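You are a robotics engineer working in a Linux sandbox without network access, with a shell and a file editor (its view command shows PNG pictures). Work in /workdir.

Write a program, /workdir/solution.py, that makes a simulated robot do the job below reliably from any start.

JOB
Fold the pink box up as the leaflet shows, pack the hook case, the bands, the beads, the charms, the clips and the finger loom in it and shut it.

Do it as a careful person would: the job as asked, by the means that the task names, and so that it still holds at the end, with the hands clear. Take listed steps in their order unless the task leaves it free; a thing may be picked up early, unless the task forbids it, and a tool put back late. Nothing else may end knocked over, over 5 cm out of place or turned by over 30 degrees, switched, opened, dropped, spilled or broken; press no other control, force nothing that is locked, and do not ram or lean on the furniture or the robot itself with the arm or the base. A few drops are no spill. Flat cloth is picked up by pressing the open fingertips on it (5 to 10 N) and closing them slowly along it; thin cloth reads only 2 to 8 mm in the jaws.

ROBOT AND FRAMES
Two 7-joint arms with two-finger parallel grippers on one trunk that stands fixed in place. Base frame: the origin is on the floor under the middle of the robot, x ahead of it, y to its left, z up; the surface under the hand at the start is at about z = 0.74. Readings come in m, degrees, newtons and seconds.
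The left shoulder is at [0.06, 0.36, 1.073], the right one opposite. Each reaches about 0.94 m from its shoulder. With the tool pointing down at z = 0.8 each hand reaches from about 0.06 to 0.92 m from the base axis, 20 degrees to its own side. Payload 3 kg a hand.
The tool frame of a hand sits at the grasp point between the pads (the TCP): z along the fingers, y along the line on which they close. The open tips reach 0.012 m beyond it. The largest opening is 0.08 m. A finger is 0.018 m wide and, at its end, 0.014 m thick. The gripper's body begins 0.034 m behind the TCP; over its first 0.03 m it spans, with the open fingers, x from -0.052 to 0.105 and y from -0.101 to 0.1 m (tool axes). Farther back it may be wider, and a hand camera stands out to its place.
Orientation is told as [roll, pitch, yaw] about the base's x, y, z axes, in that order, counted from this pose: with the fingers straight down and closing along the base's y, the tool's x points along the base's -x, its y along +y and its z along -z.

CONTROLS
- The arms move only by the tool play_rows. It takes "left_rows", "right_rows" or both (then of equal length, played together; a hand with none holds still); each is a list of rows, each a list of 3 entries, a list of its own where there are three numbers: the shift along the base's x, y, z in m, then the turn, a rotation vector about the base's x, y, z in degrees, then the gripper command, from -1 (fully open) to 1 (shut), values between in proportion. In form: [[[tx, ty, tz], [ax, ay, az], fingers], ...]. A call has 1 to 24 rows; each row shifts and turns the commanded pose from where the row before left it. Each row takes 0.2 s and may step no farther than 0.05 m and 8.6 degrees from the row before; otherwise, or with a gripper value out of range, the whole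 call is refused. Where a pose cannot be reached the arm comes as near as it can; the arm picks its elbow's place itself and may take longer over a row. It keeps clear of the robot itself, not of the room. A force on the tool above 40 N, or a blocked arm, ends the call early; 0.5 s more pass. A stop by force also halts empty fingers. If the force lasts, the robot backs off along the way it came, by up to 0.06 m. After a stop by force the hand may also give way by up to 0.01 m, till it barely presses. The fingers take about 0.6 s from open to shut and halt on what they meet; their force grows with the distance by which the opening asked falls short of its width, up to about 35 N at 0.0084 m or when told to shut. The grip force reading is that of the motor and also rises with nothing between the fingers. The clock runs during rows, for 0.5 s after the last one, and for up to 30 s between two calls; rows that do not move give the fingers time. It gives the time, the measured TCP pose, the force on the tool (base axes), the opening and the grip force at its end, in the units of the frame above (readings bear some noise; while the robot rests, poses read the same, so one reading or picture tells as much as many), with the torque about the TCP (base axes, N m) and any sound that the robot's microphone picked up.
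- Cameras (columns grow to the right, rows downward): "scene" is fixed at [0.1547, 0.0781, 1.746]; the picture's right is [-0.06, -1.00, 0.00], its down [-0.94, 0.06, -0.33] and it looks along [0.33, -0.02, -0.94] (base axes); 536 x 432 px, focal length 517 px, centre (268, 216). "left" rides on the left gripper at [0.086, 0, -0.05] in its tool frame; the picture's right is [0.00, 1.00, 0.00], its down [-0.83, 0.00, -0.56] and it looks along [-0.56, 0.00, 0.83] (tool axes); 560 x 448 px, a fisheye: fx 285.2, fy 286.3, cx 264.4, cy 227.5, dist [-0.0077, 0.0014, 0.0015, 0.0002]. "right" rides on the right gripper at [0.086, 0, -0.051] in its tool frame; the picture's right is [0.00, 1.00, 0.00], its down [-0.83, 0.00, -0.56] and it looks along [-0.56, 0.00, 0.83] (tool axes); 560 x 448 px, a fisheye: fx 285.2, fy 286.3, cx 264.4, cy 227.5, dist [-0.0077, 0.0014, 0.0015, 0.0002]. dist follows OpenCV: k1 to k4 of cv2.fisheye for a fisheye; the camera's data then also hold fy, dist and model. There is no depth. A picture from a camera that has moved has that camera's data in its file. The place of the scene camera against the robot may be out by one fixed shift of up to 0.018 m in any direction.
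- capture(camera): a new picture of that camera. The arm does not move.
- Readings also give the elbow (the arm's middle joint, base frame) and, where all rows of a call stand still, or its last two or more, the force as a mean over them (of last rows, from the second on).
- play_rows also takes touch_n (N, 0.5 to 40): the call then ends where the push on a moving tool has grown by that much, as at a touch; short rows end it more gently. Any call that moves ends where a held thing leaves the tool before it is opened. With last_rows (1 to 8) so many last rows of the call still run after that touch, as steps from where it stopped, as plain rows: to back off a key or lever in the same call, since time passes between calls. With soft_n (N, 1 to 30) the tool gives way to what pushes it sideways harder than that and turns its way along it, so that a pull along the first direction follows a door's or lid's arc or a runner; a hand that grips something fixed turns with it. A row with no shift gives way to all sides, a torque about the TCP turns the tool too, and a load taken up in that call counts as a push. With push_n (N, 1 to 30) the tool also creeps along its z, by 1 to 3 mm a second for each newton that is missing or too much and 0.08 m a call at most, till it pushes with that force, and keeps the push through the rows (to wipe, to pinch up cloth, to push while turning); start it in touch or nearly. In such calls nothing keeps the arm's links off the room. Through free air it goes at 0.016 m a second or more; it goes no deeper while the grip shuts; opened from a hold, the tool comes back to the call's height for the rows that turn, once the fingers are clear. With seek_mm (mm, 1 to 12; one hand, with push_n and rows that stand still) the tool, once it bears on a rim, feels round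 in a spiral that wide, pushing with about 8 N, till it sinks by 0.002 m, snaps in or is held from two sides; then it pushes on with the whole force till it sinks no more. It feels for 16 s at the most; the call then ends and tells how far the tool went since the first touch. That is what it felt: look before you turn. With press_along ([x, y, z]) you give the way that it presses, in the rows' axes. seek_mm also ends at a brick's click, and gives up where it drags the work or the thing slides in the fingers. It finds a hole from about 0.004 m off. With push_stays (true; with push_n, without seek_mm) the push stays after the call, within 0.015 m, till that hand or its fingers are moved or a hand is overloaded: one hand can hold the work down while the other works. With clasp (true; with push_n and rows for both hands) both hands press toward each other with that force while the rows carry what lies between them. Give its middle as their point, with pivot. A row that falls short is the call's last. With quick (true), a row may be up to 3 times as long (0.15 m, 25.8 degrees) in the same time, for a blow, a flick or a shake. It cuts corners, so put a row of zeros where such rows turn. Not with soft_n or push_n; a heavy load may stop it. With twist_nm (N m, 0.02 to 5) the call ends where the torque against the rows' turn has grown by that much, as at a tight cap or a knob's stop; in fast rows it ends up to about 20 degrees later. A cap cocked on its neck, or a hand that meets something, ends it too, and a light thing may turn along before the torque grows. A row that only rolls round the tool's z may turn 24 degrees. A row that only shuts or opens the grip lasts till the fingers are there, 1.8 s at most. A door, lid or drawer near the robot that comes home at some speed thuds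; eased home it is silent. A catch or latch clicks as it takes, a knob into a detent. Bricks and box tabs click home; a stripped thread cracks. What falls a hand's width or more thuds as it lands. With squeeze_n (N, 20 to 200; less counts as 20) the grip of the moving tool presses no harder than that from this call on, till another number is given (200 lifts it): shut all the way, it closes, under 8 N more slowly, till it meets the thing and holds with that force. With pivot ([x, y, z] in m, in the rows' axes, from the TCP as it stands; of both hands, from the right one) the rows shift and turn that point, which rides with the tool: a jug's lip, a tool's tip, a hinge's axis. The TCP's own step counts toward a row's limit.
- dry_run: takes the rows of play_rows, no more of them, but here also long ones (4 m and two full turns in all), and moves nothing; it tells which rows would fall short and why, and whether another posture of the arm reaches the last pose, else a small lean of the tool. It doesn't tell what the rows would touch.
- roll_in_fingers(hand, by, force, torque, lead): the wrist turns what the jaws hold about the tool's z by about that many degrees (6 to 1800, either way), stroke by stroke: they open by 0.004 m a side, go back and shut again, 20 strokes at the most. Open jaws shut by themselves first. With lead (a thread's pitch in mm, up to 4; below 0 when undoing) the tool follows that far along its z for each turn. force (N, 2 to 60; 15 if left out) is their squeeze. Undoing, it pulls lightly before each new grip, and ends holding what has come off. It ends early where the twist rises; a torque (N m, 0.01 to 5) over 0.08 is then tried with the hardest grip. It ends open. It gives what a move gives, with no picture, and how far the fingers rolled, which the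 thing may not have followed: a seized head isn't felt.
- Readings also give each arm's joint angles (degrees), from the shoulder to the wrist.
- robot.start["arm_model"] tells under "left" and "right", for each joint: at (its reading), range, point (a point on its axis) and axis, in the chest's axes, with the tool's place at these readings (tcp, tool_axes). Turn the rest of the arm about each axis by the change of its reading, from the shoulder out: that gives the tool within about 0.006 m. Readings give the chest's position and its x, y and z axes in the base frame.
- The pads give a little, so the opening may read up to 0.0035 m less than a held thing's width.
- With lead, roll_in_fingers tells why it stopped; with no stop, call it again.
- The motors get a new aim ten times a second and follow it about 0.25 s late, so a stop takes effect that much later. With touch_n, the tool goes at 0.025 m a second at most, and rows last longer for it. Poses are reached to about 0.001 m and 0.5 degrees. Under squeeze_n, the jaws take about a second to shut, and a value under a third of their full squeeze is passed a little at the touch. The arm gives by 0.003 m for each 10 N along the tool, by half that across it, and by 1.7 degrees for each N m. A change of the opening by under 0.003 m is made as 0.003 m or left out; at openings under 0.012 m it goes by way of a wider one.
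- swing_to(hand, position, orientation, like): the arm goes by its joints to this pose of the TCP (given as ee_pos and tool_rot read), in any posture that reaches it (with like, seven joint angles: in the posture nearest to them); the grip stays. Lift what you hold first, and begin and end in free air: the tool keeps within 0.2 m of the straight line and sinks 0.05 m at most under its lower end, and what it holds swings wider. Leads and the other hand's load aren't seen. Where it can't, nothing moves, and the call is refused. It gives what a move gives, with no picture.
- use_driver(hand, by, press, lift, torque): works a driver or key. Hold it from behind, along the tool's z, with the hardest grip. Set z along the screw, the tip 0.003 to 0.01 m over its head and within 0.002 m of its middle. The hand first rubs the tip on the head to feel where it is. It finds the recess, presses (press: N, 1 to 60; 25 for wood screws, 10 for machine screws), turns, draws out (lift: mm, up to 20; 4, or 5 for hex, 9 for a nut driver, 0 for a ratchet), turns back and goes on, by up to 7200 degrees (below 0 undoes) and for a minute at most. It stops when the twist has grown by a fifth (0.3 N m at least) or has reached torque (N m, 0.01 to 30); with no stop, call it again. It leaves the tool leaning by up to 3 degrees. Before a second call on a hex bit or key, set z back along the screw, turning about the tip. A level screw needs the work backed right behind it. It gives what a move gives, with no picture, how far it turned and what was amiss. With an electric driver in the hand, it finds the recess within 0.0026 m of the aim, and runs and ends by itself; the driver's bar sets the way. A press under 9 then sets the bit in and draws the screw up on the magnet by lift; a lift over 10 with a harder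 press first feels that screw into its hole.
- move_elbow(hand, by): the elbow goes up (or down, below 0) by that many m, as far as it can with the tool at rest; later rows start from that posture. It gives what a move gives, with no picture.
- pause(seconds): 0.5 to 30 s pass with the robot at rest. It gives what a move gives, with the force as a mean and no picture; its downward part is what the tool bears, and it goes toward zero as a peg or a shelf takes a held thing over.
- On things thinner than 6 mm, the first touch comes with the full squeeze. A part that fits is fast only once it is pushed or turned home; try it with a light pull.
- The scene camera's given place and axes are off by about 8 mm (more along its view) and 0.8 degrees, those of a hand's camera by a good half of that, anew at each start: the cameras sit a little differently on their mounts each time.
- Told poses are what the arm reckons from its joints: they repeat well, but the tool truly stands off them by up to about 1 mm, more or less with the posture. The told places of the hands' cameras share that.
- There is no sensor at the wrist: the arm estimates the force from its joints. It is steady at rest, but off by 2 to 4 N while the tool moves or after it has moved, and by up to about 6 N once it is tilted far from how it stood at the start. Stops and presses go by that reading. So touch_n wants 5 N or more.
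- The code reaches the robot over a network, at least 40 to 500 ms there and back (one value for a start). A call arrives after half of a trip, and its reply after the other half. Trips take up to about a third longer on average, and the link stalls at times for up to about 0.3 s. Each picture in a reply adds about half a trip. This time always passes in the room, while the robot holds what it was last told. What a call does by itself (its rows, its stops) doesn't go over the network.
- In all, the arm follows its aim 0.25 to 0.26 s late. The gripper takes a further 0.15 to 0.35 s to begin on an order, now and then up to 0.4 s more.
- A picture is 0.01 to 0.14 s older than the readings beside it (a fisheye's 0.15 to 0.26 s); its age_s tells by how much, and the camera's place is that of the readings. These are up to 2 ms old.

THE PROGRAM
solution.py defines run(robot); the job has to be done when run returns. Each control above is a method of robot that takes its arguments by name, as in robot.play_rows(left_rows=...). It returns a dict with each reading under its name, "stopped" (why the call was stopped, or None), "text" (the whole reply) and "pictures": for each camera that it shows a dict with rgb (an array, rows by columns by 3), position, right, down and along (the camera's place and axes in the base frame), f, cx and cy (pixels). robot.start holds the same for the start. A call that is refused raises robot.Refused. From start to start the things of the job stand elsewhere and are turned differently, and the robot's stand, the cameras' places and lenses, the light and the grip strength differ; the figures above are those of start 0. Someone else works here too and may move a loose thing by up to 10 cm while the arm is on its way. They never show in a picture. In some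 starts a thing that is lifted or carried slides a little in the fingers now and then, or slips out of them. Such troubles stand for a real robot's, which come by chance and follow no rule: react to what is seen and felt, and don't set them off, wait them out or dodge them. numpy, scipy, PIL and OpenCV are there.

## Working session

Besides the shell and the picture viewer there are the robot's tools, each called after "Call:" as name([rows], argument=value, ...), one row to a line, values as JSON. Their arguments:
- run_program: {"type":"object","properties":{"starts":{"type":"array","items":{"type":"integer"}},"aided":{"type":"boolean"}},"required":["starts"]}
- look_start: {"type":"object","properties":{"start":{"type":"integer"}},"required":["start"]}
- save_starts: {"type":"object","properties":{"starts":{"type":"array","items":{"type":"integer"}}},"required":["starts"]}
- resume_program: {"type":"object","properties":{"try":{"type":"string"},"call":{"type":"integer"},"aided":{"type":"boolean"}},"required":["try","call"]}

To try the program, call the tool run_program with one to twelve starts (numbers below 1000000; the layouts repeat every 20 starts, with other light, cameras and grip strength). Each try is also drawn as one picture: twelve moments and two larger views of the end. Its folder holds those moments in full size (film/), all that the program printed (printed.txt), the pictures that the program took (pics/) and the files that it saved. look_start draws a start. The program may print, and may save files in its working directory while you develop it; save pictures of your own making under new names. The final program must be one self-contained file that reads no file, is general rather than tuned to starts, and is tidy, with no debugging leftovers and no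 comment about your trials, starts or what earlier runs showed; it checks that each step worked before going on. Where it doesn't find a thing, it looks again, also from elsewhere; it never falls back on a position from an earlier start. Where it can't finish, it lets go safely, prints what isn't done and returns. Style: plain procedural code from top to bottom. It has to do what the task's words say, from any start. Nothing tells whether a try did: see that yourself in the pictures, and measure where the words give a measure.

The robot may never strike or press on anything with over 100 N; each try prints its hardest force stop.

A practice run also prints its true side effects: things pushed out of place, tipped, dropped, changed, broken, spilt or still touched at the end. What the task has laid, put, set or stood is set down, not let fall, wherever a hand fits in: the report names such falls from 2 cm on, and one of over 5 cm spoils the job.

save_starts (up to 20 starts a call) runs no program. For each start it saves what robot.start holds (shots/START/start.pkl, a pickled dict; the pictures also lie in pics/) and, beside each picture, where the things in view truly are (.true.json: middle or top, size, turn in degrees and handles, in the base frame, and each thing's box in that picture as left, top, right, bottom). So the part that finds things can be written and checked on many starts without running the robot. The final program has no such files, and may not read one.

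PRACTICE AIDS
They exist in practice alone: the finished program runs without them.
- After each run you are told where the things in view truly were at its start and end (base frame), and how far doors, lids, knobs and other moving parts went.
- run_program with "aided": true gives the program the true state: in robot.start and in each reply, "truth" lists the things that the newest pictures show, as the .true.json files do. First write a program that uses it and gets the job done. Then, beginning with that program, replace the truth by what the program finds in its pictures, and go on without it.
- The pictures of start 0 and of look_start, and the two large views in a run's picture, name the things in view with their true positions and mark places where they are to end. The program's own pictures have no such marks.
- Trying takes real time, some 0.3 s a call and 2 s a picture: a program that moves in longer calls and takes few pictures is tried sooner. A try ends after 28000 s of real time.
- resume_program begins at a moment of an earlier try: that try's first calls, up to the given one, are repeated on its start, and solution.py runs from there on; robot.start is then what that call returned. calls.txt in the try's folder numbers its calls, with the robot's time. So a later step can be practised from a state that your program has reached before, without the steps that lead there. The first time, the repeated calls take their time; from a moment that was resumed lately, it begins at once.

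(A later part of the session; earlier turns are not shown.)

Call:
run_program(starts=[447,448,450,451,452,453,454,455,456,457,458,459], aided=false)

```text
start 447: the program ran to its end; ended at 887 s after 470 calls; force stops 1, the hardest at 40 N; side effects: none; picture: runs/098_start447/film.png
truly, at the start (base frame, m): pink box middle [0.417, -0.03, 0.741], turned -7.0 degrees; hook case middle [0.51, -0.269, 0.748], turned 162.0 degrees; pink box inside top [0.418, -0.028, 0.743], turned -7.0 degrees; bands middle [0.278, 0.28, 0.75], turned 161.0 degrees; beads middle [0.457, 0.384, 0.75], turned -170.0 degrees; charms middle [0.366, 0.335, 0.75], turned -110.0 degrees; clips middle [0.28, -0.238, 0.748], turned 170.0 degrees; finger loom middle [0.356, -0.253, 0.751], turned 25.0 degrees; pink box right front ear middle [0.511, -0.139, 0.741], turned to -0.0 degrees (shut 90.0, open 0.0); leaflet middle [0.765, 0.106, 0.873], turned -99.0 degrees; pink box right side middle [0.522, -0.042, 0.741], turned to -0.0 degrees (shut 90.0, open 0.0); pink box right lid wing middle [0.533, 0.146, 0.741], turned to 0.0 degrees (shut 90.0, open 0.0); pink box inner wall middle [0.4, -0.177, 0.741], turned to 0.0 degrees (shut 90.0, open 0.0); pink box wall top middle [0.403, -0.151, 0.741], turned to -0.0 degrees (shut 90.0, open 0.0); pink box front wall middle [0.407, -0.124, 0.741], turned to -0.0 degrees (shut 90.0, open 0.0); pink box lid flap middle [0.448, 0.239, 0.741], turned to 0.0 degrees (shut 90.0, open 0.0)
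truly, at the end (base frame, m): pink box middle [0.44, -0.11, 0.741], turned 0.0 degrees; pink box inside top [0.44, -0.108, 0.743], turned 0.0 degrees; pink box wall top middle [0.44, -0.178, 0.789], turned to 85.3 degrees (shut 90.0, open 0.0); pink box front wall middle [0.44, -0.182, 0.765], turned to 89.4 degrees (shut 90.0, open 0.0); pink box inner wall middle [0.44, -0.175, 0.766], turned to 94.6 degrees (shut 90.0, open 0.0); pink box lid middle [0.44, -0.103, 0.786], turned to 94.9 degrees (shut 90.0, open 0.0); pink box right side middle [0.521, -0.11, 0.765], turned to 89.6 degrees (shut 90.0, open 0.0); pink box left side middle [0.358, -0.11, 0.765], turned to 89.7 degrees (shut 90.0, open 0.0); pink box left lid wing middle [0.364, -0.105, 0.768], turned to 93.7 degrees (shut 90.0, open 0.0); pink box back wall middle [0.44, -0.037, 0.765], turned to 87.5 degrees (shut 90.0, open 0.0); pink box left back ear middle [0.384, -0.042, 0.765], turned to 89.6 degrees (shut 90.0, open 0.0); leaflet middle [0.765, 0.106, 0.873], turned -99.0 degrees
truly, parts that move: pink box right front ear turns from 90 (shut) to 0 (open) degrees: -0 at the start, -23.7 to 145.3 on the way, 89.6 at the end; pink box right side turns from 90 (shut) to 0 (open) degrees: -0 at the start, -0 to 146.7 on the way, 89.6 at the end; pink box right lid wing turns from 90 (shut) to 0 (open) degrees: 0 at the start, 0 to 161.6 on the way, 91.6 at the end; pink box inner wall turns from 90 (shut) to 0 (open) degrees: 0 at the start, 0 to 108.1 on the way, 94.6 at the end; pink box wall top turns from 90 (shut) to 0 (open) degrees: -0 at the start, -0.2 to 98.3 on the way, 85.3 at the end; pink box front wall turns from 90 (shut) to 0 (open) degrees: -0 at the start, -0.1 to 90.9 on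 the way, 89.4 at the end; pink box lid flap turns from 90 (shut) to 0 (open) degrees: 0 at the start, 0 to 103.7 on the way, 83.8 at the end; pink box lid turns from 90 (shut) to 0 (open) degrees: -0 at the start, -0.2 to 94.9 on the way, 94.9 at the end
Trying again: a hand ran into something.
The finger loom slipped out of the fingers.
The box is folded, packed and shut.

start 448: the program ran to its end; ended at 1373 s after 886 calls; force stops 0; side effects: none; picture: runs/098_start448/film.png
truly, at the start (base frame, m): pink box middle [0.604, -0.026, 0.741], turned -16.0 degrees; hook case middle [0.732, -0.243, 0.748], turned -72.0 degrees; pink box inside top [0.605, -0.024, 0.743], turned -16.0 degrees; bands middle [0.444, 0.082, 0.75], turned 131.0 degrees; beads middle [0.495, 0.386, 0.75], turned 154.0 degrees; charms middle [0.553, 0.284, 0.75], turned -47.0 degrees; clips middle [0.494, -0.248, 0.748], turned -36.0 degrees; finger loom middle [0.421, -0.082, 0.751], turned 52.0 degrees; pink box lid flap middle [0.678, 0.235, 0.741], turned to 0.0 degrees (shut 90.0, open 0.0); pink box lid middle [0.654, 0.152, 0.741], turned to 0.0 degrees (shut 90.0, open 0.0); pink box left lid wing middle [0.564, 0.181, 0.741], turned to 0.0 degrees (shut 90.0, open 0.0); pink box right lid wing middle [0.746, 0.13, 0.741], turned to 0.0 degrees (shut 90.0, open 0.0); leaflet middle [0.896, 0.122, 0.873], turned -81.0 degrees; pink box back wall middle [0.63, 0.066, 0.741], turned to -0.0 degrees (shut 90.0, open 0.0); pink box inner wall middle [0.564, -0.169, 0.741], turned to 0.0 degrees (shut 90.0, open 0.0); pink box left back ear middle [0.529, 0.094, 0.741], turned to 0.0 degrees (shut 90.0, open 0.0)
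truly, at the end (base frame, m): pink box middle [0.539, -0.115, 0.741], turned -1.0 degrees; hook case middle [0.903, -0.319, 0.748], turned -174.0 degrees; pink box inside top [0.539, -0.114, 0.743], turned -1.0 degrees; bands middle [0.492, -0.146, 0.753], turned 135.0 degrees; beads middle [0.538, -0.147, 0.753], turned 153.0 degrees; charms middle [0.585, -0.147, 0.753], turned -46.0 degrees; clips middle [0.501, -0.099, 0.751], turned 6.0 degrees; finger loom middle [0.577, -0.096, 0.754], turned 1.0 degrees; pink box wall top middle [0.538, -0.184, 0.789], turned to 86.0 degrees (shut 90.0, open 0.0); pink box front wall middle [0.538, -0.187, 0.765], turned to 89.4 degrees (shut 90.0, open 0.0); pink box inner wall middle [0.538, -0.18, 0.766], turned to 93.1 degrees (shut 90.0, open 0.0); pink box lid flap middle [0.542, 0.15, 0.755], turned to 44.3 degrees (shut 90.0, open 0.0); pink box left side middle [0.457, -0.114, 0.765], turned to 89.0 degrees (shut 90.0, open 0.0); pink box left lid wing middle [0.465, 0.074, 0.759], turned to 93.2 degrees (shut 90.0, open 0.0); pink box right side middle [0.621, -0.116, 0.765], turned to 89.0 degrees (shut 90.0, open 0.0); pink box left back ear middle [0.484, -0.047, 0.765], turned to 90.6 degrees (shut 90.0, open 0.0)
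truly, parts that move: pink box lid flap turns from 90 (shut) to 0 (open) degrees: 0 at the start, 0 to 90.1 on the way, 44.3 at the end; pink box lid turns from 90 (shut) to 0 (open) degrees: 0 at the start, 0 to 0.2 on the way, -0 at the end; pink box left lid wing turns from 90 (shut) to 0 (open) degrees: 0 at the start, 0 to 164.1 on the way, 93.2 at the end; pink box right lid wing turns from 90 (shut) to 0 (open) degrees: 0 at the start, 0 to 165 on the way, 93.4 at the end; pink box back wall turns from 90 (shut) to 0 (open) degrees: -0 at the start, -0.3 to 0.2 on the way, 0 at the end; pink box inner wall turns from 90 (shut) to 0 (open) degrees: 0 at the start, 0 to 108.7 on the way, 93.1 at the end; pink box left back ear turns from 90 (shut) to 0 (open) degrees: 0 at the start, -25 to 160.3 on the way, 90.6 at the end; pink box left side turns from 90 (shut) to 0 (open) degrees: -0 at the start, -0 to 146.9 on the way, 89 at the end
Stopped: the hook case cannot be found. Not done: packing, shutting the lid.

start 450: the program ran to its end; ended at 894 s after 445 calls; force stops 0; side effects: none; picture: runs/098_start450/film.png
truly, at the start (base frame, m): pink box middle [0.379, 0.131, 0.741], turned -22.0 degrees; hook case middle [0.408, -0.239, 0.748], turned 3.0 degrees; pink box inside top [0.38, 0.133, 0.743], turned -22.0 degrees; bands middle [0.507, 0.479, 0.75], turned -88.0 degrees; beads middle [0.299, 0.435, 0.75], turned -51.0 degrees; charms middle [0.383, 0.415, 0.75], turned 42.0 degrees; clips middle [0.629, -0.169, 0.748], turned 21.0 degrees; finger loom middle [0.57, -0.072, 0.751], turned 67.0 degrees; pink box right front ear middle [0.439, 0.001, 0.741], turned to -0.0 degrees (shut 90.0, open 0.0); pink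 box lid flap middle [0.482, 0.382, 0.741], turned to 0.0 degrees (shut 90.0, open 0.0); pink box right side middle [0.477, 0.091, 0.741], turned to -0.0 degrees (shut 90.0, open 0.0); pink box right lid wing middle [0.538, 0.269, 0.741], turned to 0.0 degrees (shut 90.0, open 0.0); pink box lid middle [0.45, 0.302, 0.741], turned to -0.0 degrees (shut 90.0, open 0.0); pink box inner wall middle [0.323, -0.006, 0.741], turned to 0.0 degrees (shut 90.0, open 0.0); pink box wall top middle [0.333, 0.018, 0.741], turned to -0.0 degrees (shut 90.0, open 0.0); leaflet middle [0.768, 0.105, 0.873], turned -90.0 degrees
truly, at the end (base frame, m): pink box middle [0.441, -0.116, 0.741], turned 0.0 degrees; pink box inside top [0.441, -0.115, 0.743], turned 0.0 degrees; pink box wall top middle [0.441, -0.185, 0.789], turned to 88.8 degrees (shut 90.0, open 0.0); pink box front wall middle [0.441, -0.188, 0.765], turned to 89.4 degrees (shut 90.0, open 0.0); pink box inner wall middle [0.441, -0.181, 0.765], turned to 90.3 degrees (shut 90.0, open 0.0); pink box lid flap middle [0.441, -0.177, 0.77], turned to 86.9 degrees (shut 90.0, open 0.0); pink box lid middle [0.441, -0.109, 0.789], turned to 92.6 degrees (shut 90.0, open 0.0); pink box right side middle [0.523, -0.116, 0.765], turned to 89.2 degrees (shut 90.0, open 0.0); pink box left lid wing middle [0.365, -0.112, 0.771], turned to 94.3 degrees (shut 90.0, open 0.0); pink box left side middle [0.359, -0.117, 0.765], turned to 89.2 degrees (shut 90.0, open 0.0); pink box back wall middle [0.441, -0.044, 0.765], turned to 87.3 degrees (shut 90.0, open 0.0); pink box left back ear middle [0.386, -0.048, 0.765], turned to 89.4 degrees (shut 90.0, open 0.0); leaflet middle [0.768, 0.105, 0.873], turned -90.0 degrees
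truly, parts that move: pink box right front ear turns from 90 (shut) to 0 (open) degrees: -0 at the start, -22.7 to 145.6 on the way, 89.6 at the end; pink box lid flap turns from 90 (shut) to 0 (open) degrees: 0 at the start, 0 to 104.3 on the way, 86.9 at the end; pink box right side turns from 90 (shut) to 0 (open) degrees: -0 at the start, -0 to 146.3 on the way, 89.2 at the end; pink box right lid wing turns from 90 (shut) to 0 (open) degrees: 0 at the start, 0 to 163.8 on the way, 93.1 at the end; pink box lid turns from 90 (shut) to 0 (open) degrees: -0 at the start, -0.1 to 92.6 on the way, 92.6 at the end; pink box inner wall turns from 90 (shut) to 0 (open) degrees: 0 at the start, 0 to 108.3 on the way, 90.3 at the end; pink box wall top turns from 90 (shut) to 0 (open) degrees: -0 at the start, -0.3 to 98.2 on the way, 88.8 at the end; pink box right back ear turns from 90 (shut) to 0 (open) degrees: 0 at the start, -23.1 to 160.4 on the way, 89.4 at the end
The box is folded, packed and shut.

start 451: the program ran to its end; ended at 724 s after 410 calls; force stops 0; side effects: none; picture: runs/098_start451/film.png
truly, at the start (base frame, m): pink box middle [0.469, 0.062, 0.741], turned 3.0 degrees; hook case middle [0.543, -0.232, 0.748], turned 6.0 degrees; pink box inside top [0.469, 0.064, 0.743], turned 3.0 degrees; bands middle [0.449, 0.45, 0.75], turned -4.0 degrees; beads middle [0.518, 0.436, 0.75], turned -13.0 degrees; charms middle [0.607, 0.283, 0.75], turned -148.0 degrees; clips middle [0.537, -0.327, 0.748], turned -137.0 degrees; finger loom middle [0.454, -0.431, 0.751], turned 179.0 degrees; pink box right lid wing middle [0.554, 0.255, 0.741], turned to 0.0 degrees (shut 90.0, open 0.0); pink box lid middle [0.46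, 0.247, 0.741], turned to -0.0 degrees (shut 90.0, open 0.0); pink box lid flap middle [0.455, 0.332, 0.741], turned to 0.0 degrees (shut 90.0, open 0.0); pink box right back ear middle [0.569, 0.162, 0.741], turned to 0.0 degrees (shut 90.0, open 0.0); pink box back wall middle [0.464, 0.157, 0.741], turned to -0.0 degrees (shut 90.0, open 0.0); pink box inner wall middle [0.477, -0.086, 0.741], turned to 0.0 degrees (shut 90.0, open 0.0); pink box right front ear middle [0.579, -0.03, 0.741], turned to -0.0 degrees (shut 90.0, open 0.0); pink box wall top middle [0.476, -0.06, 0.741], turned to -0.0 degrees (shut 90.0, open 0.0)
truly, at the end (base frame, m): pink box middle [0.441, -0.115, 0.741], turned 0.0 degrees; pink box inside top [0.441, -0.114, 0.743], turned 0.0 degrees; pink box wall top middle [0.442, -0.184, 0.789], turned to 89.2 degrees (shut 90.0, open 0.0); pink box front wall middle [0.442, -0.187, 0.765], turned to 89.4 degrees (shut 90.0, open 0.0); pink box inner wall middle [0.442, -0.18, 0.765], turned to 89.9 degrees (shut 90.0, open 0.0); pink box lid flap middle [0.442, -0.176, 0.768], turned to 86.3 degrees (shut 90.0, open 0.0); pink box lid middle [0.441, -0.108, 0.788], turned to 93.4 degrees (shut 90.0, open 0.0); pink box right side middle [0.523, -0.115, 0.765], turned to 89.3 degrees (shut 90.0, open 0.0); pink box right lid wing middle [0.518, -0.111, 0.77], turned to 90.4 degrees (shut 90.0, open 0.0); pink box left lid wing middle [0.365, -0.111, 0.77], turned to 92.2 degrees (shut 90.0, open 0.0); pink box left side middle [0.36, -0.116, 0.765], turned to 89.3 degrees (shut 90.0, open 0.0); pink box back wall middle [0.441, -0.043, 0.765], turned to 87.4 degrees (shut 90.0, open 0.0); pink box left back ear middle [0.386, -0.047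, 0.765], turned to 89.4 degrees (shut 90.0, open 0.0)
truly, parts that move: pink box right lid wing turns from 90 (shut) to 0 (open) degrees: 0 at the start, 0 to 160.6 on the way, 90.4 at the end; pink box lid turns from 90 (shut) to 0 (open) degrees: -0 at the start, -0.1 to 93.4 on the way, 93.4 at the end; pink box lid flap turns from 90 (shut) to 0 (open) degrees: 0 at the start, 0 to 103.3 on the way, 86.3 at the end; pink box right back ear turns from 90 (shut) to 0 (open) degrees: 0 at the start, -22.7 to 162 on the way, 89.4 at the end; pink box back wall turns from 90 (shut) to 0 (open) degrees: -0 at the start, -0.3 to 90.6 on the way, 87.4 at the end; pink box inner wall turns from 90 (shut) to 0 (open) degrees: 0 at the start, 0 to 108.5 on the way, 89.9 at the end; pink box right front ear turns from 90 (shut) to 0 (open) degrees: -0 at the start, -22.4 to 145.2 on the way, 89.6 at the end; pink box wall top turns from 90 (shut) to 0 (open) degrees: -0 at the start, -0.2 to 98.2 on the way, 89.2 at the end
The box is folded, packed and shut.

start 452: the program ran to its end; ended at 735 s after 396 calls; force stops 0; side effects: none; picture: runs/098_start452/film.png
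truly, at the start (base frame, m): pink box middle [0.508, 0.004, 0.741], turned -17.0 degrees; hook case middle [0.713, -0.298, 0.748], turned 46.0 degrees; pink box inside top [0.508, 0.005, 0.743], turned -17.0 degrees; bands middle [0.755, 0.349, 0.75], turned 77.0 degrees; beads middle [0.466, 0.424, 0.75], turned -154.0 degrees; charms middle [0.544, 0.371, 0.75], turned 101.0 degrees; clips middle [0.599, -0.288, 0.748], turned 88.0 degrees; finger loom middle [0.506, -0.229, 0.751], turned -167.0 degrees; pink box right front ear middle [0.58, -0.12, 0.741], turned to -0.0 degrees (shut 90.0, open 0.0); pink box left lid wing middle [0.471, 0.211, 0.741], turned to 0.0 degrees (shut 90.0, open 0.0); pink box right side middle [0.608, -0.026, 0.741], turned to -0.0 degrees (shut 90.0, open 0.0); pink box inner wall middle [0.465, -0.139, 0.741], turned to 0.0 degrees (shut 90.0, open 0.0); pink box lid flap middle [0.585, 0.263, 0.741], turned to 0.0 degrees (shut 90.0, open 0.0); pink box wall top middle [0.473, -0.113, 0.741], turned to -0.0 degrees (shut 90.0, open 0.0); pink box front wall middle [0.48, -0.088, 0.741], turned to -0.0 degrees (shut 90.0, open 0.0); pink box lid middle [0.561, 0.181, 0.741], turned to -0.0 degrees (shut 90.0, open 0.0)
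truly, at the end (base frame, m): pink box middle [0.541, -0.117, 0.741], turned -2.0 degrees; pink box inside top [0.541, -0.115, 0.743], turned -2.0 degrees; pink box wall top middle [0.539, -0.186, 0.789], turned to 88.7 degrees (shut 90.0, open 0.0); pink box front wall middle [0.539, -0.189, 0.765], turned to 89.4 degrees (shut 90.0, open 0.0); pink box inner wall middle [0.54, -0.182, 0.765], turned to 90.5 degrees (shut 90.0, open 0.0); pink box lid flap middle [0.54, -0.177, 0.767], turned to 86.0 degrees (shut 90.0, open 0.0); pink box left side middle [0.46, -0.115, 0.765], turned to 89.4 degrees (shut 90.0, open 0.0); pink box left lid wing middle [0.465, -0.11, 0.769], turned to 92.4 degrees (shut 90.0, open 0.0); pink box lid middle [0.542, -0.11, 0.787], turned to 93.7 degrees (shut 90.0, open 0.0); pink box right side middle [0.623, -0.119, 0.765], turned to 89.4 degrees (shut 90.0, open 0.0); pink box left back ear middle [0.488, -0.047, 0.765], turned to 89.5 degrees (shut 90.0, open 0.0); pink box back wall middle [0.544, -0.044, 0.765], turned to 87.4 degrees (shut 90.0, open 0.0)
truly, parts that move: pink box right front ear turns from 90 (shut) to 0 (open) degrees: -0 at the start, -18.7 to 146.2 on the way, 89.6 at the end; pink box left lid wing turns from 90 (shut) to 0 (open) degrees: 0 at the start, 0 to 163.3 on the way, 92.4 at the end; pink box right side turns from 90 (shut) to 0 (open) degrees: -0 at the start, -0 to 144.8 on the way, 89.4 at the end; pink box inner wall turns from 90 (shut) to 0 (open) degrees: 0 at the start, 0 to 105.6 on the way, 90.5 at the end; pink box lid flap turns from 90 (shut) to 0 (open) degrees: 0 at the start, 0 to 106.1 on the way, 86 at the end; pink box wall top turns from 90 (shut) to 0 (open) degrees: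 -0 at the start, -0.2 to 98.3 on the way, 88.7 at the end; pink box front wall turns from 90 (shut) to 0 (open) degrees: -0 at the start, -0 to 90.9 on the way, 89.4 at the end; pink box lid turns from 90 (shut) to 0 (open) degrees: -0 at the start, -0 to 93.7 on the way, 93.7 at the end
The box is folded, packed and shut.

start 453: the program ran to its end; ended at 681 s after 399 calls; force stops 0; side effects: none; picture: runs/098_start453/film.png
truly, at the start (base frame, m): pink box middle [0.454, 0.003, 0.741], turned -6.0 degrees; hook case middle [0.366, -0.397, 0.748], turned -105.0 degrees; pink box inside top [0.455, 0.004, 0.743], turned -6.0 degrees; bands middle [0.482, 0.34, 0.75], turned 52.0 degrees; beads middle [0.611, 0.271, 0.75], turned 169.0 degrees; charms middle [0.682, 0.299, 0.75], turned 8.0 degrees; clips middle [0.546, -0.229, 0.748], turned -97.0 degrees; finger loom middle [0.451, -0.35, 0.751], turned 93.0 degrees; pink box right lid wing middle [0.569, 0.18, 0.741], turned to 0.0 degrees (shut 90.0, open 0.0); pink box inner wall middle [0.438, -0.145, 0.741], turned to 0.0 degrees (shut 90.0, open 0.0); pink box lid middle [0.474, 0.187, 0.741], turned to -0.0 degrees (shut 90.0, open 0.0); pink box right back ear middle [0.569, 0.086, 0.741], turned to 0.0 degrees (shut 90.0, open 0.0); pink box wall top middle [0.441, -0.119, 0.741], turned to -0.0 degrees (shut 90.0, open 0.0); pink box back wall middle [0.465, 0.098, 0.741], turned to -0.0 degrees (shut 90.0, open 0.0); pink box front wall middle [0.444, -0.092, 0.741], turned to -0.0 degrees (shut 90.0, open 0.0); pink box lid flap middle [0.484, 0.272, 0.741], turned to 0.0 degrees (shut 90.0, open 0.0)
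truly, at the end (base frame, m): pink box middle [0.441, -0.118, 0.741], turned -1.0 degrees; pink box inside top [0.441, -0.116, 0.743], turned -1.0 degrees; pink box wall top middle [0.44, -0.186, 0.789], turned to 88.3 degrees (shut 90.0, open 0.0); pink box front wall middle [0.44, -0.19, 0.765], turned to 89.4 degrees (shut 90.0, open 0.0); pink box lid flap middle [0.44, -0.178, 0.767], turned to 86.1 degrees (shut 90.0, open 0.0); pink box lid middle [0.441, -0.111, 0.787], turned to 93.5 degrees (shut 90.0, open 0.0); pink box right side middle [0.523, -0.119, 0.765], turned to 89.4 degrees (shut 90.0, open 0.0); pink box left lid wing middle [0.364, -0.112, 0.77], turned to 91.7 degrees (shut 90.0, open 0.0); pink box left side middle [0.359, -0.117, 0.765], turned to 89.4 degrees (shut 90.0, open 0.0); pink box back wall middle [0.442, -0.045, 0.765], turned to 87.4 degrees (shut 90.0, open 0.0); pink box left back ear middle [0.387, -0.048, 0.765], turned to 89.4 degrees (shut 90.0, open 0.0)
truly, parts that move: pink box right lid wing turns from 90 (shut) to 0 (open) degrees: 0 at the start, 0 to 166 on the way, 92.7 at the end; pink box inner wall turns from 90 (shut) to 0 (open) degrees: 0 at the start, 0 to 108.4 on the way, 90.8 at the end; pink box lid turns from 90 (shut) to 0 (open) degrees: -0 at the start, -0 to 93.5 on the way, 93.5 at the end; pink box right back ear turns from 90 (shut) to 0 (open) degrees: 0 at the start, -23.9 to 162.8 on the way, 89.4 at the end; pink box wall top turns from 90 (shut) to 0 (open) degrees: -0 at the start, -0.2 to 98.2 on the way, 88.3 at the end; pink box back wall turns from 90 (shut) to 0 (open) degrees: -0 at the start, -0.2 to 90.6 on the way, 87.4 at the end; pink box front wall turns from 90 (shut)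 to 0 (open) degrees: -0 at the start, -0.2 to 90.8 on the way, 89.4 at the end; pink box lid flap turns from 90 (shut) to 0 (open) degrees: 0 at the start, 0 to 99.4 on the way, 86.1 at the end
The box is folded, packed and shut.

start 454: the program ran to its end; ended at 855 s after 436 calls; force stops 1, the hardest at 40 N; side effects: none; picture: runs/098_start454/film.png
truly, at the start (base frame, m): pink box middle [0.577, 0.083, 0.741], turned 19.0 degrees; hook case middle [0.632, -0.212, 0.748], turned 41.0 degrees; pink box inside top [0.577, 0.085, 0.743], turned 19.0 degrees; bands middle [0.569, 0.451, 0.75], turned -179.0 degrees; beads middle [0.682, 0.341, 0.75], turned 88.0 degrees; charms middle [0.509, 0.514, 0.75], turned -7.0 degrees; clips middle [0.474, -0.137, 0.748], turned 178.0 degrees; finger loom middle [0.469, -0.195, 0.751], turned 152.0 degrees; pink box inner wall middle [0.626, -0.057, 0.741], turned to 0.0 degrees (shut 90.0, open 0.0); pink box right lid wing middle [0.606, 0.292, 0.741], turned to 0.0 degrees (shut 90.0, open 0.0); pink box lid middle [0.517, 0.259, 0.741], turned to -0.0 degrees (shut 90.0, open 0.0); pink box lid flap middle [0.489, 0.339, 0.741], turned to 0.0 degrees (shut 90.0, open 0.0); pink box wall top middle [0.617, -0.032, 0.741], turned to -0.0 degrees (shut 90.0, open 0.0); pink box front wall middle [0.609, -0.007, 0.741], turned to -0.0 degrees (shut 90.0, open 0.0); pink box right front ear middle [0.709, 0.026, 0.741], turned to -0.0 degrees (shut 90.0, open 0.0); pink box right back ear middle [0.646, 0.207, 0.741], turned to 0.0 degrees (shut 90.0, open 0.0)
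truly, at the end (base frame, m): pink box middle [0.54, -0.116, 0.741], turned -1.0 degrees; pink box inside top [0.54, -0.115, 0.743], turned -1.0 degrees; pink box wall top middle [0.539, -0.185, 0.789], turned to 87.9 degrees (shut 90.0, open 0.0); pink box front wall middle [0.539, -0.188, 0.765], turned to 89.4 degrees (shut 90.0, open 0.0); pink box inner wall middle [0.539, -0.181, 0.766], turned to 91.3 degrees (shut 90.0, open 0.0); pink box lid flap middle [0.539, -0.177, 0.767], turned to 85.9 degrees (shut 90.0, open 0.0); pink box left side middle [0.459, -0.115, 0.765], turned to 89.4 degrees (shut 90.0, open 0.0); pink box left lid wing middle [0.464, -0.111, 0.769], turned to 92.2 degrees (shut 90.0, open 0.0); pink box lid middle [0.54, -0.109, 0.787], turned to 93.8 degrees (shut 90.0, open 0.0); pink box right side middle [0.622, -0.118, 0.765], turned to 89.4 degrees (shut 90.0, open 0.0); pink box left back ear middle [0.486, -0.047, 0.765], turned to 89.4 degrees (shut 90.0, open 0.0); pink box back wall middle [0.541, -0.044, 0.765], turned to 87.4 degrees (shut 90.0, open 0.0); leaflet middle [0.835, 0.179, 0.873], turned -91.0 degrees
truly, parts that move: pink box inner wall turns from 90 (shut) to 0 (open) degrees: 0 at the start, 0 to 108.8 on the way, 91.3 at the end; pink box right lid wing turns from 90 (shut) to 0 (open) degrees: 0 at the start, 0 to 163.7 on the way, 92.5 at the end; pink box lid turns from 90 (shut) to 0 (open) degrees: -0 at the start, -0.1 to 93.8 on the way, 93.8 at the end; pink box lid flap turns from 90 (shut) to 0 (open) degrees: 0 at the start, 0 to 106.3 on the way, 85.9 at the end; pink box wall top turns from 90 (shut) to 0 (open) degrees: -0 at the start, -0.3 to 98.3 on the way, 87.9 at the end; pink box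 front wall turns from 90 (shut) to 0 (open) degrees: -0 at the start, -0.1 to 91.1 on the way, 89.4 at the end; pink box right front ear turns from 90 (shut) to 0 (open) degrees: -0 at the start, -16.1 to 145.3 on the way, 89.6 at the end; pink box right back ear turns from 90 (shut) to 0 (open) degrees: 0 at the start, -16.5 to 157.9 on the way, 89.4 at the end
Trying again: a hand ran into something.
The box is folded, packed and shut.

start 455: the program ran to its end; ended at 924 s after 526 calls; force stops 0; side effects: none; picture: runs/098_start455/film.png
truly, at the start (base frame, m): pink box middle [0.394, 0.063, 0.741], turned -6.0 degrees; hook case middle [0.468, -0.212, 0.748], turned -88.0 degrees; pink box inside top [0.394, 0.065, 0.743], turned -6.0 degrees; bands middle [0.603, 0.307, 0.75], turned -42.0 degrees; beads middle [0.294, 0.354, 0.75], turned 80.0 degrees; charms middle [0.26, 0.234, 0.75], turned 177.0 degrees; clips middle [0.291, -0.231, 0.748], turned 111.0 degrees; finger loom middle [0.401, -0.372, 0.751], turned 142.0 degrees; pink box right lid wing middle [0.508, 0.24, 0.741], turned to 0.0 degrees (shut 90.0, open 0.0); leaflet middle [0.679, -0.021, 0.873], turned -106.0 degrees; pink box lid flap middle [0.422, 0.332, 0.741], turned to 0.0 degrees (shut 90.0, open 0.0); pink box lid middle [0.413, 0.247, 0.741], turned to -0.0 degrees (shut 90.0, open 0.0); pink box right front ear middle [0.488, -0.045, 0.741], turned to -0.0 degrees (shut 90.0, open 0.0); pink box right back ear middle [0.508, 0.146, 0.741], turned to 0.0 degrees (shut 90.0, open 0.0); pink box inner wall middle [0.379, -0.085, 0.741], turned to 0.0 degrees (shut 90.0, open 0.0); pink box back wall middle [0.404, 0.158, 0.741], turned to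 -0.0 degrees (shut 90.0, open 0.0)
truly, at the end (base frame, m): pink box middle [0.383, -0.115, 0.741], turned 0.0 degrees; pink box inside top [0.383, -0.114, 0.743], turned 0.0 degrees; pink box wall top middle [0.383, -0.184, 0.789], turned to 82.4 degrees (shut 90.0, open 0.0); pink box front wall middle [0.383, -0.187, 0.765], turned to 89.4 degrees (shut 90.0, open 0.0); pink box inner wall middle [0.383, -0.18, 0.766], turned to 96.6 degrees (shut 90.0, open 0.0); pink box lid flap middle [0.383, -0.175, 0.768], turned to 86.6 degrees (shut 90.0, open 0.0); pink box right side middle [0.465, -0.116, 0.765], turned to 89.3 degrees (shut 90.0, open 0.0); pink box lid middle [0.383, -0.108, 0.788], turned to 93.0 degrees (shut 90.0, open 0.0); pink box left lid wing middle [0.307, -0.11, 0.77], turned to 94.0 degrees (shut 90.0, open 0.0); pink box left side middle [0.301, -0.114, 0.765], turned to 89.2 degrees (shut 90.0, open 0.0); pink box back wall middle [0.384, -0.043, 0.765], turned to 87.4 degrees (shut 90.0, open 0.0); leaflet middle [0.683, -0.019, 0.873], turned -105.0 degrees
truly, parts that move: pink box right lid wing turns from 90 (shut) to 0 (open) degrees: 0 at the start, 0 to 163.1 on the way, 92.1 at the end; pink box lid flap turns from 90 (shut) to 0 (open) degrees: 0 at the start, 0 to 105.9 on the way, 86.6 at the end; pink box lid turns from 90 (shut) to 0 (open) degrees: -0 at the start, -0.1 to 93 on the way, 93 at the end; pink box right front ear turns from 90 (shut) to 0 (open) degrees: -0 at the start, -29.8 to 143.9 on the way, 89.6 at the end; pink box right back ear turns from 90 (shut) to 0 (open) degrees: 0 at the start, -30.4 to 160.6 on the way, 89.5 at the end; pink box inner wall turns from 90 (shut) to 0 (open) degrees: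 0 at the start, 0 to 123.4 on the way, 96.6 at the end; pink box back wall turns from 90 (shut) to 0 (open) degrees: -0 at the start, -8.6 to 90.6 on the way, 87.4 at the end; pink box right side turns from 90 (shut) to 0 (open) degrees: -0 at the start, -0 to 149 on the way, 89.3 at the end
The box is folded, packed and shut.

start 456: the program ran to its end; ended at 876 s after 427 calls; force stops 0; side effects: none; picture: runs/098_start456/film.png
truly, at the start (base frame, m): pink box middle [0.405, -0.016, 0.741], turned 18.0 degrees; hook case middle [0.463, -0.296, 0.748], turned 59.0 degrees; pink box inside top [0.405, -0.015, 0.743], turned 18.0 degrees; bands middle [0.323, 0.355, 0.75], turned 44.0 degrees; beads middle [0.513, 0.381, 0.75], turned 28.0 degrees; charms middle [0.395, 0.431, 0.75], turned 53.0 degrees; clips middle [0.541, -0.209, 0.748], turned 124.0 degrees; finger loom middle [0.371, -0.287, 0.751], turned 32.0 degrees; leaflet middle [0.752, 0.091, 0.873], turned -91.0 degrees; pink box right front ear middle [0.536, -0.076, 0.741], turned to -0.0 degrees (shut 90.0, open 0.0); pink box inner wall middle [0.452, -0.157, 0.741], turned to -0.0 degrees (shut 90.0, open 0.0); pink box wall top middle [0.444, -0.132, 0.741], turned to -0.0 degrees (shut 90.0, open 0.0); pink box front wall middle [0.435, -0.107, 0.741], turned to -0.0 degrees (shut 90.0, open 0.0); pink box right side middle [0.505, 0.017, 0.741], turned to -0.0 degrees (shut 90.0, open 0.0); pink box right lid wing middle [0.436, 0.192, 0.741], turned to 0.0 degrees (shut 90.0, open 0.0); pink box right back ear middle [0.475, 0.107, 0.741], turned to 0.0 degrees (shut 90.0, open 0.0)
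truly, at the end (base frame, m): pink box middle [0.439, -0.113, 0.741], turned 0.0 degrees; pink box inside top [0.439, -0.112, 0.743], turned 0.0 degrees; pink box wall top middle [0.439, -0.182, 0.789], turned to 88.7 degrees (shut 90.0, open 0.0); pink box front wall middle [0.439, -0.185, 0.765], turned to 89.4 degrees (shut 90.0, open 0.0); pink box inner wall middle [0.439, -0.178, 0.765], turned to 90.5 degrees (shut 90.0, open 0.0); pink box lid flap middle [0.439, -0.173, 0.769], turned to 86.8 degrees (shut 90.0, open 0.0); pink box lid middle [0.439, -0.106, 0.788], turned to 92.8 degrees (shut 90.0, open 0.0); pink box right side middle [0.521, -0.113, 0.765], turned to 89.2 degrees (shut 90.0, open 0.0); pink box left lid wing middle [0.363, -0.109, 0.771], turned to 93.2 degrees (shut 90.0, open 0.0); pink box left side middle [0.357, -0.114, 0.765], turned to 89.3 degrees (shut 90.0, open 0.0); pink box back wall middle [0.438, -0.04, 0.765], turned to 87.3 degrees (shut 90.0, open 0.0); pink box left back ear middle [0.383, -0.045, 0.765], turned to 89.4 degrees (shut 90.0, open 0.0); leaflet middle [0.752, 0.091, 0.873], turned -91.0 degrees
truly, parts that move: pink box right front ear turns from 90 (shut) to 0 (open) degrees: -0 at the start, -24.7 to 146.4 on the way, 89.6 at the end; pink box inner wall turns from 90 (shut) to 0 (open) degrees: -0 at the start, -0 to 107.9 on the way, 90.5 at the end; pink box wall top turns from 90 (shut) to 0 (open) degrees: -0 at the start, -0.3 to 98.2 on the way, 88.7 at the end; pink box front wall turns from 90 (shut) to 0 (open) degrees: -0 at the start, -0 to 90.9 on the way, 89.4 at the end; pink box right side turns from 90 (shut) to 0 (open) degrees: -0 at the start, -0 to 147 on the way, 89.2 at the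 end; pink box right lid wing turns from 90 (shut) to 0 (open) degrees: 0 at the start, 0 to 162.4 on the way, 92.1 at the end; pink box right back ear turns from 90 (shut) to 0 (open) degrees: 0 at the start, -25.1 to 161.6 on the way, 89.4 at the end; pink box lid turns from 90 (shut) to 0 (open) degrees: -0 at the start, -0 to 92.8 on the way, 92.8 at the end
The box is folded, packed and shut.

start 457: the program ran to its end; ended at 706 s after 405 calls; force stops 0; side effects: none; picture: runs/098_start457/film.png
truly, at the start (base frame, m): pink box middle [0.506, -0.051, 0.741], turned 1.0 degrees; hook case middle [0.416, -0.245, 0.748], turned -31.0 degrees; pink box inside top [0.506, -0.05, 0.743], turned 1.0 degrees; bands middle [0.405, 0.286, 0.75], turned -38.0 degrees; beads middle [0.635, 0.332, 0.75], turned 157.0 degrees; charms middle [0.474, 0.391, 0.75], turned -139.0 degrees; clips middle [0.627, -0.274, 0.748], turned 3.0 degrees; finger loom middle [0.441, -0.333, 0.751], turned -52.0 degrees; pink box inner wall middle [0.509, -0.2, 0.741], turned to 0.0 degrees (shut 90.0, open 0.0); pink box wall top middle [0.509, -0.173, 0.741], turned to -0.0 degrees (shut 90.0, open 0.0); pink box front wall middle [0.508, -0.147, 0.741], turned to -0.0 degrees (shut 90.0, open 0.0); pink box right front ear middle [0.613, -0.146, 0.741], turned to -0.0 degrees (shut 90.0, open 0.0); pink box left front ear middle [0.403, -0.151, 0.741], turned to -0.0 degrees (shut 90.0, open 0.0); pink box right side middle [0.611, -0.049, 0.741], turned to -0.0 degrees (shut 90.0, open 0.0); pink box right lid wing middle [0.597, 0.139, 0.741], turned to 0.0 degrees (shut 90.0, open 0.0); pink box lid flap middle [0.5, 0.219, 0.741], turned to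 0.0 degrees (shut 90.0, open 0.0)
truly, at the end (base frame, m): pink box middle [0.487, -0.117, 0.741], turned 0.0 degrees; pink box inside top [0.487, -0.115, 0.743], turned 0.0 degrees; pink box wall top middle [0.487, -0.185, 0.789], turned to 89.4 degrees (shut 90.0, open 0.0); pink box front wall middle [0.487, -0.189, 0.765], turned to 89.4 degrees (shut 90.0, open 0.0); pink box inner wall middle [0.487, -0.181, 0.765], turned to 89.8 degrees (shut 90.0, open 0.0); pink box lid flap middle [0.487, -0.177, 0.769], turned to 86.5 degrees (shut 90.0, open 0.0); pink box lid middle [0.487, -0.11, 0.788], turned to 93.0 degrees (shut 90.0, open 0.0); pink box left side middle [0.405, -0.117, 0.765], turned to 89.3 degrees (shut 90.0, open 0.0); pink box left lid wing middle [0.411, -0.113, 0.77], turned to 92.8 degrees (shut 90.0, open 0.0); pink box right lid wing middle [0.564, -0.112, 0.77], turned to 91.2 degrees (shut 90.0, open 0.0); pink box right side middle [0.569, -0.117, 0.765], turned to 89.2 degrees (shut 90.0, open 0.0); pink box left back ear middle [0.432, -0.048, 0.765], turned to 89.4 degrees (shut 90.0, open 0.0); pink box back wall middle [0.487, -0.044, 0.765], turned to 87.3 degrees (shut 90.0, open 0.0)
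truly, parts that move: pink box inner wall turns from 90 (shut) to 0 (open) degrees: 0 at the start, 0 to 105.6 on the way, 89.8 at the end; pink box wall top turns from 90 (shut) to 0 (open) degrees: -0 at the start, -0.2 to 98.4 on the way, 89.4 at the end; pink box front wall turns from 90 (shut) to 0 (open) degrees: -0 at the start, -0 to 90.9 on the way, 89.4 at the end; pink box right front ear turns from 90 (shut) to 0 (open) degrees: -0 at the start, -22 to 145.1 on the way, 89.6 at the end; pink box left front ear turns from 90 (shut) to 0 (open) degrees: -0 at the start, -28.1 to 146.9 on the way, 89.6 at the end; pink box right side turns from 90 (shut) to 0 (open) degrees: -0 at the start, -0 to 146 on the way, 89.2 at the end; pink box right lid wing turns from 90 (shut) to 0 (open) degrees: 0 at the start, 0 to 162.6 on the way, 91.2 at the end; pink box lid flap turns from 90 (shut) to 0 (open) degrees: 0 at the start, 0 to 100.7 on the way, 86.5 at the end
The box is folded, packed and shut.

start 458: the program ran to its end; ended at 865 s after 447 calls; force stops 0; side effects: none; picture: runs/098_start458/film.png
truly, at the start (base frame, m): pink box middle [0.44, -0.078, 0.741], turned -157.0 degrees; hook case middle [0.342, -0.243, 0.748], turned -64.0 degrees; pink box inside top [0.441, -0.079, 0.743], turned -157.0 degrees; bands middle [0.306, 0.217, 0.75], turned -74.0 degrees; beads middle [0.414, 0.265, 0.75], turned -40.0 degrees; charms middle [0.549, 0.272, 0.75], turned 86.0 degrees; clips middle [0.266, -0.317, 0.748], turned 9.0 degrees; finger loom middle [0.348, -0.395, 0.751], turned 126.0 degrees; pink box lid middle [0.514, -0.247, 0.741], turned to 0.0 degrees (shut 90.0, open 0.0); pink box right lid wing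 middle [0.429, -0.288, 0.741], turned to 0.0 degrees (shut 90.0, open 0.0); pink box lid flap middle [0.548, -0.326, 0.741], turned to 0.0 degrees (shut 90.0, open 0.0); pink box back wall middle [0.478, -0.165, 0.741], turned to -0.0 degrees (shut 90.0, open 0.0); pink box right back ear middle [0.382, -0.206, 0.741], turned to 0.0 degrees (shut 90.0, open 0.0); pink box left lid wing middle [0.602, -0.212, 0.741], turned to 0.0 degrees (shut 90.0, open 0.0); leaflet middle [0.757, 0.006, 0.873], turned -85.0 degrees; pink box left front ear middle [0.498, 0.054, 0.741], turned to -0.0 degrees (shut 90.0, open 0.0)
truly, at the end (base frame, m): pink box middle [0.442, 0.118, 0.741], turned -180.0 degrees; pink box inside top [0.442, 0.116, 0.743], turned -180.0 degrees; pink box wall top middle [0.441, 0.187, 0.789], turned to 88.7 degrees (shut 90.0, open 0.0); pink box front wall middle [0.441, 0.19, 0.765], turned to 89.4 degrees (shut 90.0, open 0.0); pink box inner wall middle [0.441, 0.183, 0.765], turned to 90.4 degrees (shut 90.0, open 0.0); pink box lid flap middle [0.441, 0.178, 0.766], turned to 85.8 degrees (shut 90.0, open 0.0); pink box lid middle [0.442, 0.111, 0.787], turned to 93.8 degrees (shut 90.0, open 0.0); pink box left side middle [0.523, 0.118, 0.765], turned to 89.4 degrees (shut 90.0, open 0.0); pink box right side middle [0.36, 0.118, 0.765], turned to 89.4 degrees (shut 90.0, open 0.0); pink box right lid wing middle [0.366, 0.113, 0.769], turned to 93.0 degrees (shut 90.0, open 0.0); pink box back wall middle [0.442, 0.046, 0.765], turned to 87.4 degrees (shut 90.0, open 0.0)
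truly, parts that move: pink box lid turns from 90 (shut) to 0 (open) degrees: 0 at the start, 0 to 93.8 on the way, 93.8 at the end; pink box right lid wing turns from 90 (shut) to 0 (open) degrees: 0 at the start, 0 to 163.9 on the way, 93 at the end; pink box lid flap turns from 90 (shut) to 0 (open) degrees: 0 at the start, 0 to 101.3 on the way, 85.8 at the end; pink box back wall turns from 90 (shut) to 0 (open) degrees: -0 at the start, -0.7 to 90.6 on the way, 87.4 at the end; pink box right back ear turns from 90 (shut) to 0 (open) degrees: 0 at the start, -29 to 161.7 on the way, 89.4 at the end; pink box left lid wing turns from 90 (shut) to 0 (open) degrees: 0 at the start, 0 to 165.1 on the way, 93.2 at the end; pink box left front ear turns from 90 (shut) to 0 (open) degrees: -0 at the start, -22.1 to 144.1 on the way, 89.6 at the end; pink box inner wall turns from 90 (shut) to 0 (open) degrees: 0 at the start, 0 to 107.6 on the way, 90.4 at the end
The box is folded, packed and shut.

start 459: the program ran to its end; ended at 809 s after 429 calls; force stops 0; side effects: none; picture: runs/098_start459/film.png
truly, at the start (base frame, m): pink box middle [0.39, 0.061, 0.741], turned 26.0 degrees; hook case middle [0.449, -0.225, 0.748], turned -139.0 degrees; pink box inside top [0.389, 0.063, 0.743], turned 26.0 degrees; bands middle [0.353, 0.449, 0.75], turned -5.0 degrees; beads middle [0.537, 0.49, 0.75], turned -65.0 degrees; charms middle [0.525, 0.392, 0.75], turned 128.0 degrees; clips middle [0.292, -0.154, 0.748], turned 4.0 degrees; finger loom middle [0.314, -0.269, 0.751], turned 134.0 degrees; pink box right lid wing middle [0.394, 0.272, 0.741], turned to 0.0 degrees (shut 90.0, open 0.0); pink box right back ear middle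 [0.443, 0.192, 0.741], turned to 0.0 degrees (shut 90.0, open 0.0); pink box lid middle [0.31, 0.228, 0.741], turned to -0.0 degrees (shut 90.0, open 0.0); pink box inner wall middle [0.454, -0.073, 0.741], turned to 0.0 degrees (shut 90.0, open 0.0); pink box wall top middle [0.443, -0.049, 0.741], turned to -0.0 degrees (shut 90.0, open 0.0); pink box front wall middle [0.431, -0.024, 0.741], turned to -0.0 degrees (shut 90.0, open 0.0); leaflet middle [0.685, 0.032, 0.873], turned -105.0 degrees; pink box back wall middle [0.349, 0.147, 0.741], turned to -0.0 degrees (shut 90.0, open 0.0)
truly, at the end (base frame, m): pink box middle [0.397, -0.113, 0.741], turned 0.0 degrees; pink box inside top [0.397, -0.111, 0.743], turned 0.0 degrees; pink box wall top middle [0.396, -0.181, 0.789], turned to 88.3 degrees (shut 90.0, open 0.0); pink box front wall middle [0.396, -0.185, 0.765], turned to 89.4 degrees (shut 90.0, open 0.0); pink box inner wall middle [0.396, -0.178, 0.766], turned to 90.8 degrees (shut 90.0, open 0.0); pink box lid flap middle [0.396, -0.173, 0.77], turned to 87.0 degrees (shut 90.0, open 0.0); pink box lid middle [0.397, -0.106, 0.789], turned to 92.6 degrees (shut 90.0, open 0.0); pink box right side middle [0.478, -0.113, 0.765], turned to 89.2 degrees (shut 90.0, open 0.0); pink box right lid wing middle [0.473, -0.109, 0.771], turned to 92.7 degrees (shut 90.0, open 0.0); pink box left lid wing middle [0.321, -0.108, 0.771], turned to 93.1 degrees (shut 90.0, open 0.0); pink box left side middle [0.315, -0.113, 0.765], turned to 89.2 degrees (shut 90.0, open 0.0); pink box back wall middle [0.397, -0.04, 0.765], turned to 87.3 degrees (shut 90.0, open 0.0); leaflet middle [0.685, 0.032, 0.873], turned -105.0 degrees
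truly, parts that move: pink box right lid wing turns from 90 (shut) to 0 (open) degrees: 0 at the start, 0 to 164.6 on the way, 92.7 at the end; pink box right back ear turns from 90 (shut) to 0 (open) degrees: 0 at the start, -21.3 to 160.9 on the way, 89.4 at the end; pink box lid turns from 90 (shut) to 0 (open) degrees: -0 at the start, -0.1 to 92.6 on the way, 92.6 at the end; pink box inner wall turns from 90 (shut) to 0 (open) degrees: 0 at the start, 0 to 108.6 on the way, 90.8 at the end; pink box wall top turns from 90 (shut) to 0 (open) degrees: -0 at the start, -0.3 to 98 on the way, 88.3 at the end; pink box front wall turns from 90 (shut) to 0 (open) degrees: -0 at the start, -0.1 to 91.1 on the way, 89.4 at the end; pink box back wall turns from 90 (shut) to 0 (open) degrees: -0 at the start, -0.2 to 90.6 on the way, 87.3 at the end; pink box right side turns from 90 (shut) to 0 (open) degrees: -0 at the start, -0 to 145.6 on the way, 89.2 at the end
The box is folded, packed and shut.
```

View /workdir/runs/098_start448/film.png

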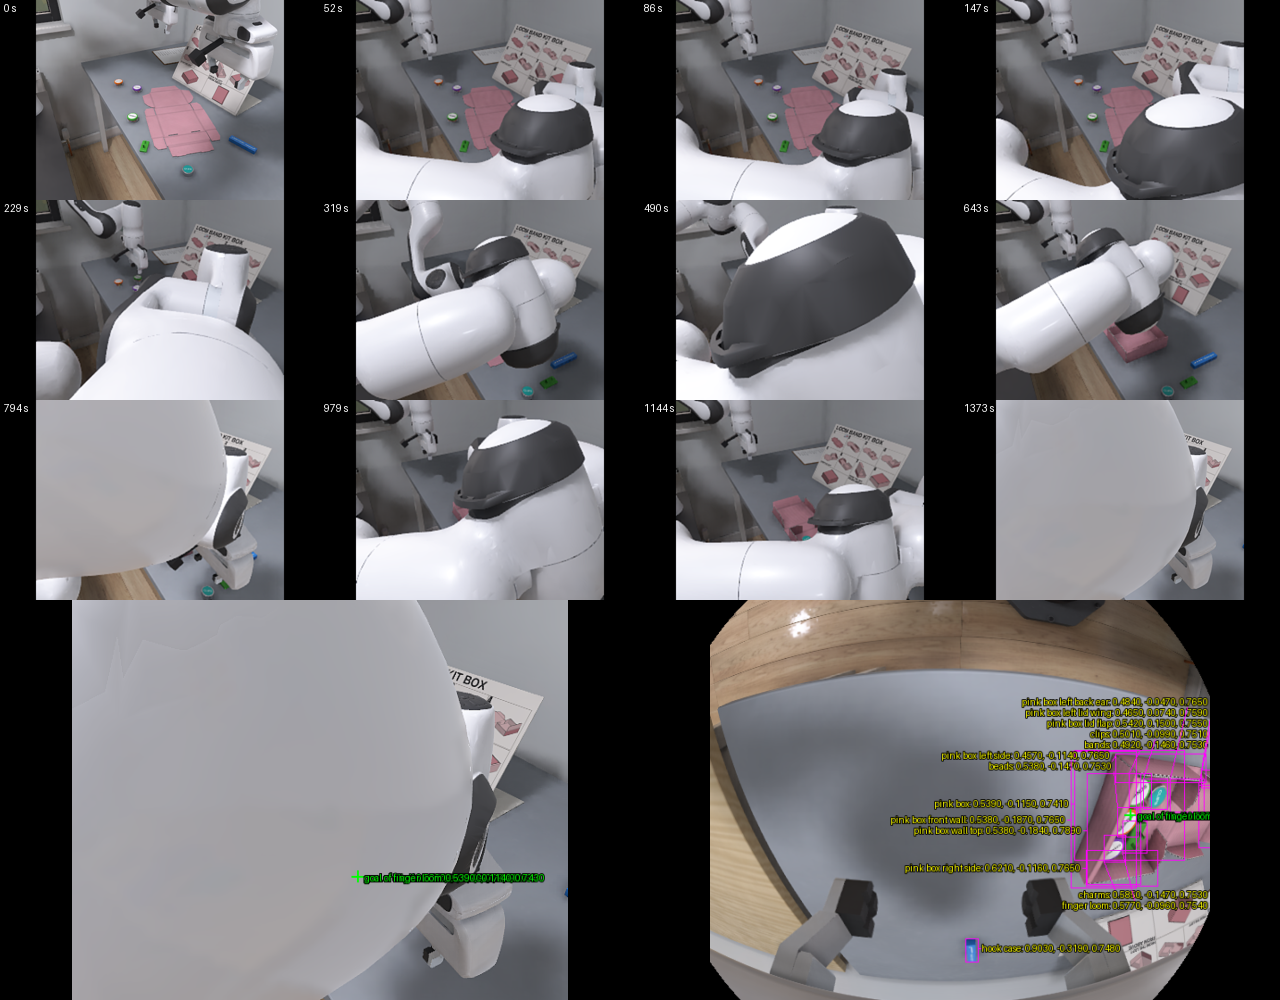

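```bash
cd /workdir; ls runs/098_start448; head -3 runs/098_start448/calls.txt | cut -c1-300; wc -l runs/098_start448/calls.txt; ls runs/098_start448/pics | wc -l; cat runs/098_start448/pics/$(ls runs/098_start448/pics | grep json | tail -1) | head -c 600
```

```text
calls.txt
film
film.png
pics
printed.txt
solution.py
1 3.6 s swing_to
2 7.1 s swing_to
3 9.0 s play_rows
886 runs/098_start448/calls.txt
428
{"position": [0.3103, 0.4027, 1.0295], "right": [0.0029, 0.9995, -0.031], "down": [0.929, 0.0088, 0.3698], "along": [0.3699, -0.0299, -0.9286], "f": 285.2, "cx": 264.4, "cy": 227.5, "fy": 286.3, "dist": [-0.0077, 0.0014, 0.0015, 0.0002], "model": "fisheye", "age_s": 0.174}
```

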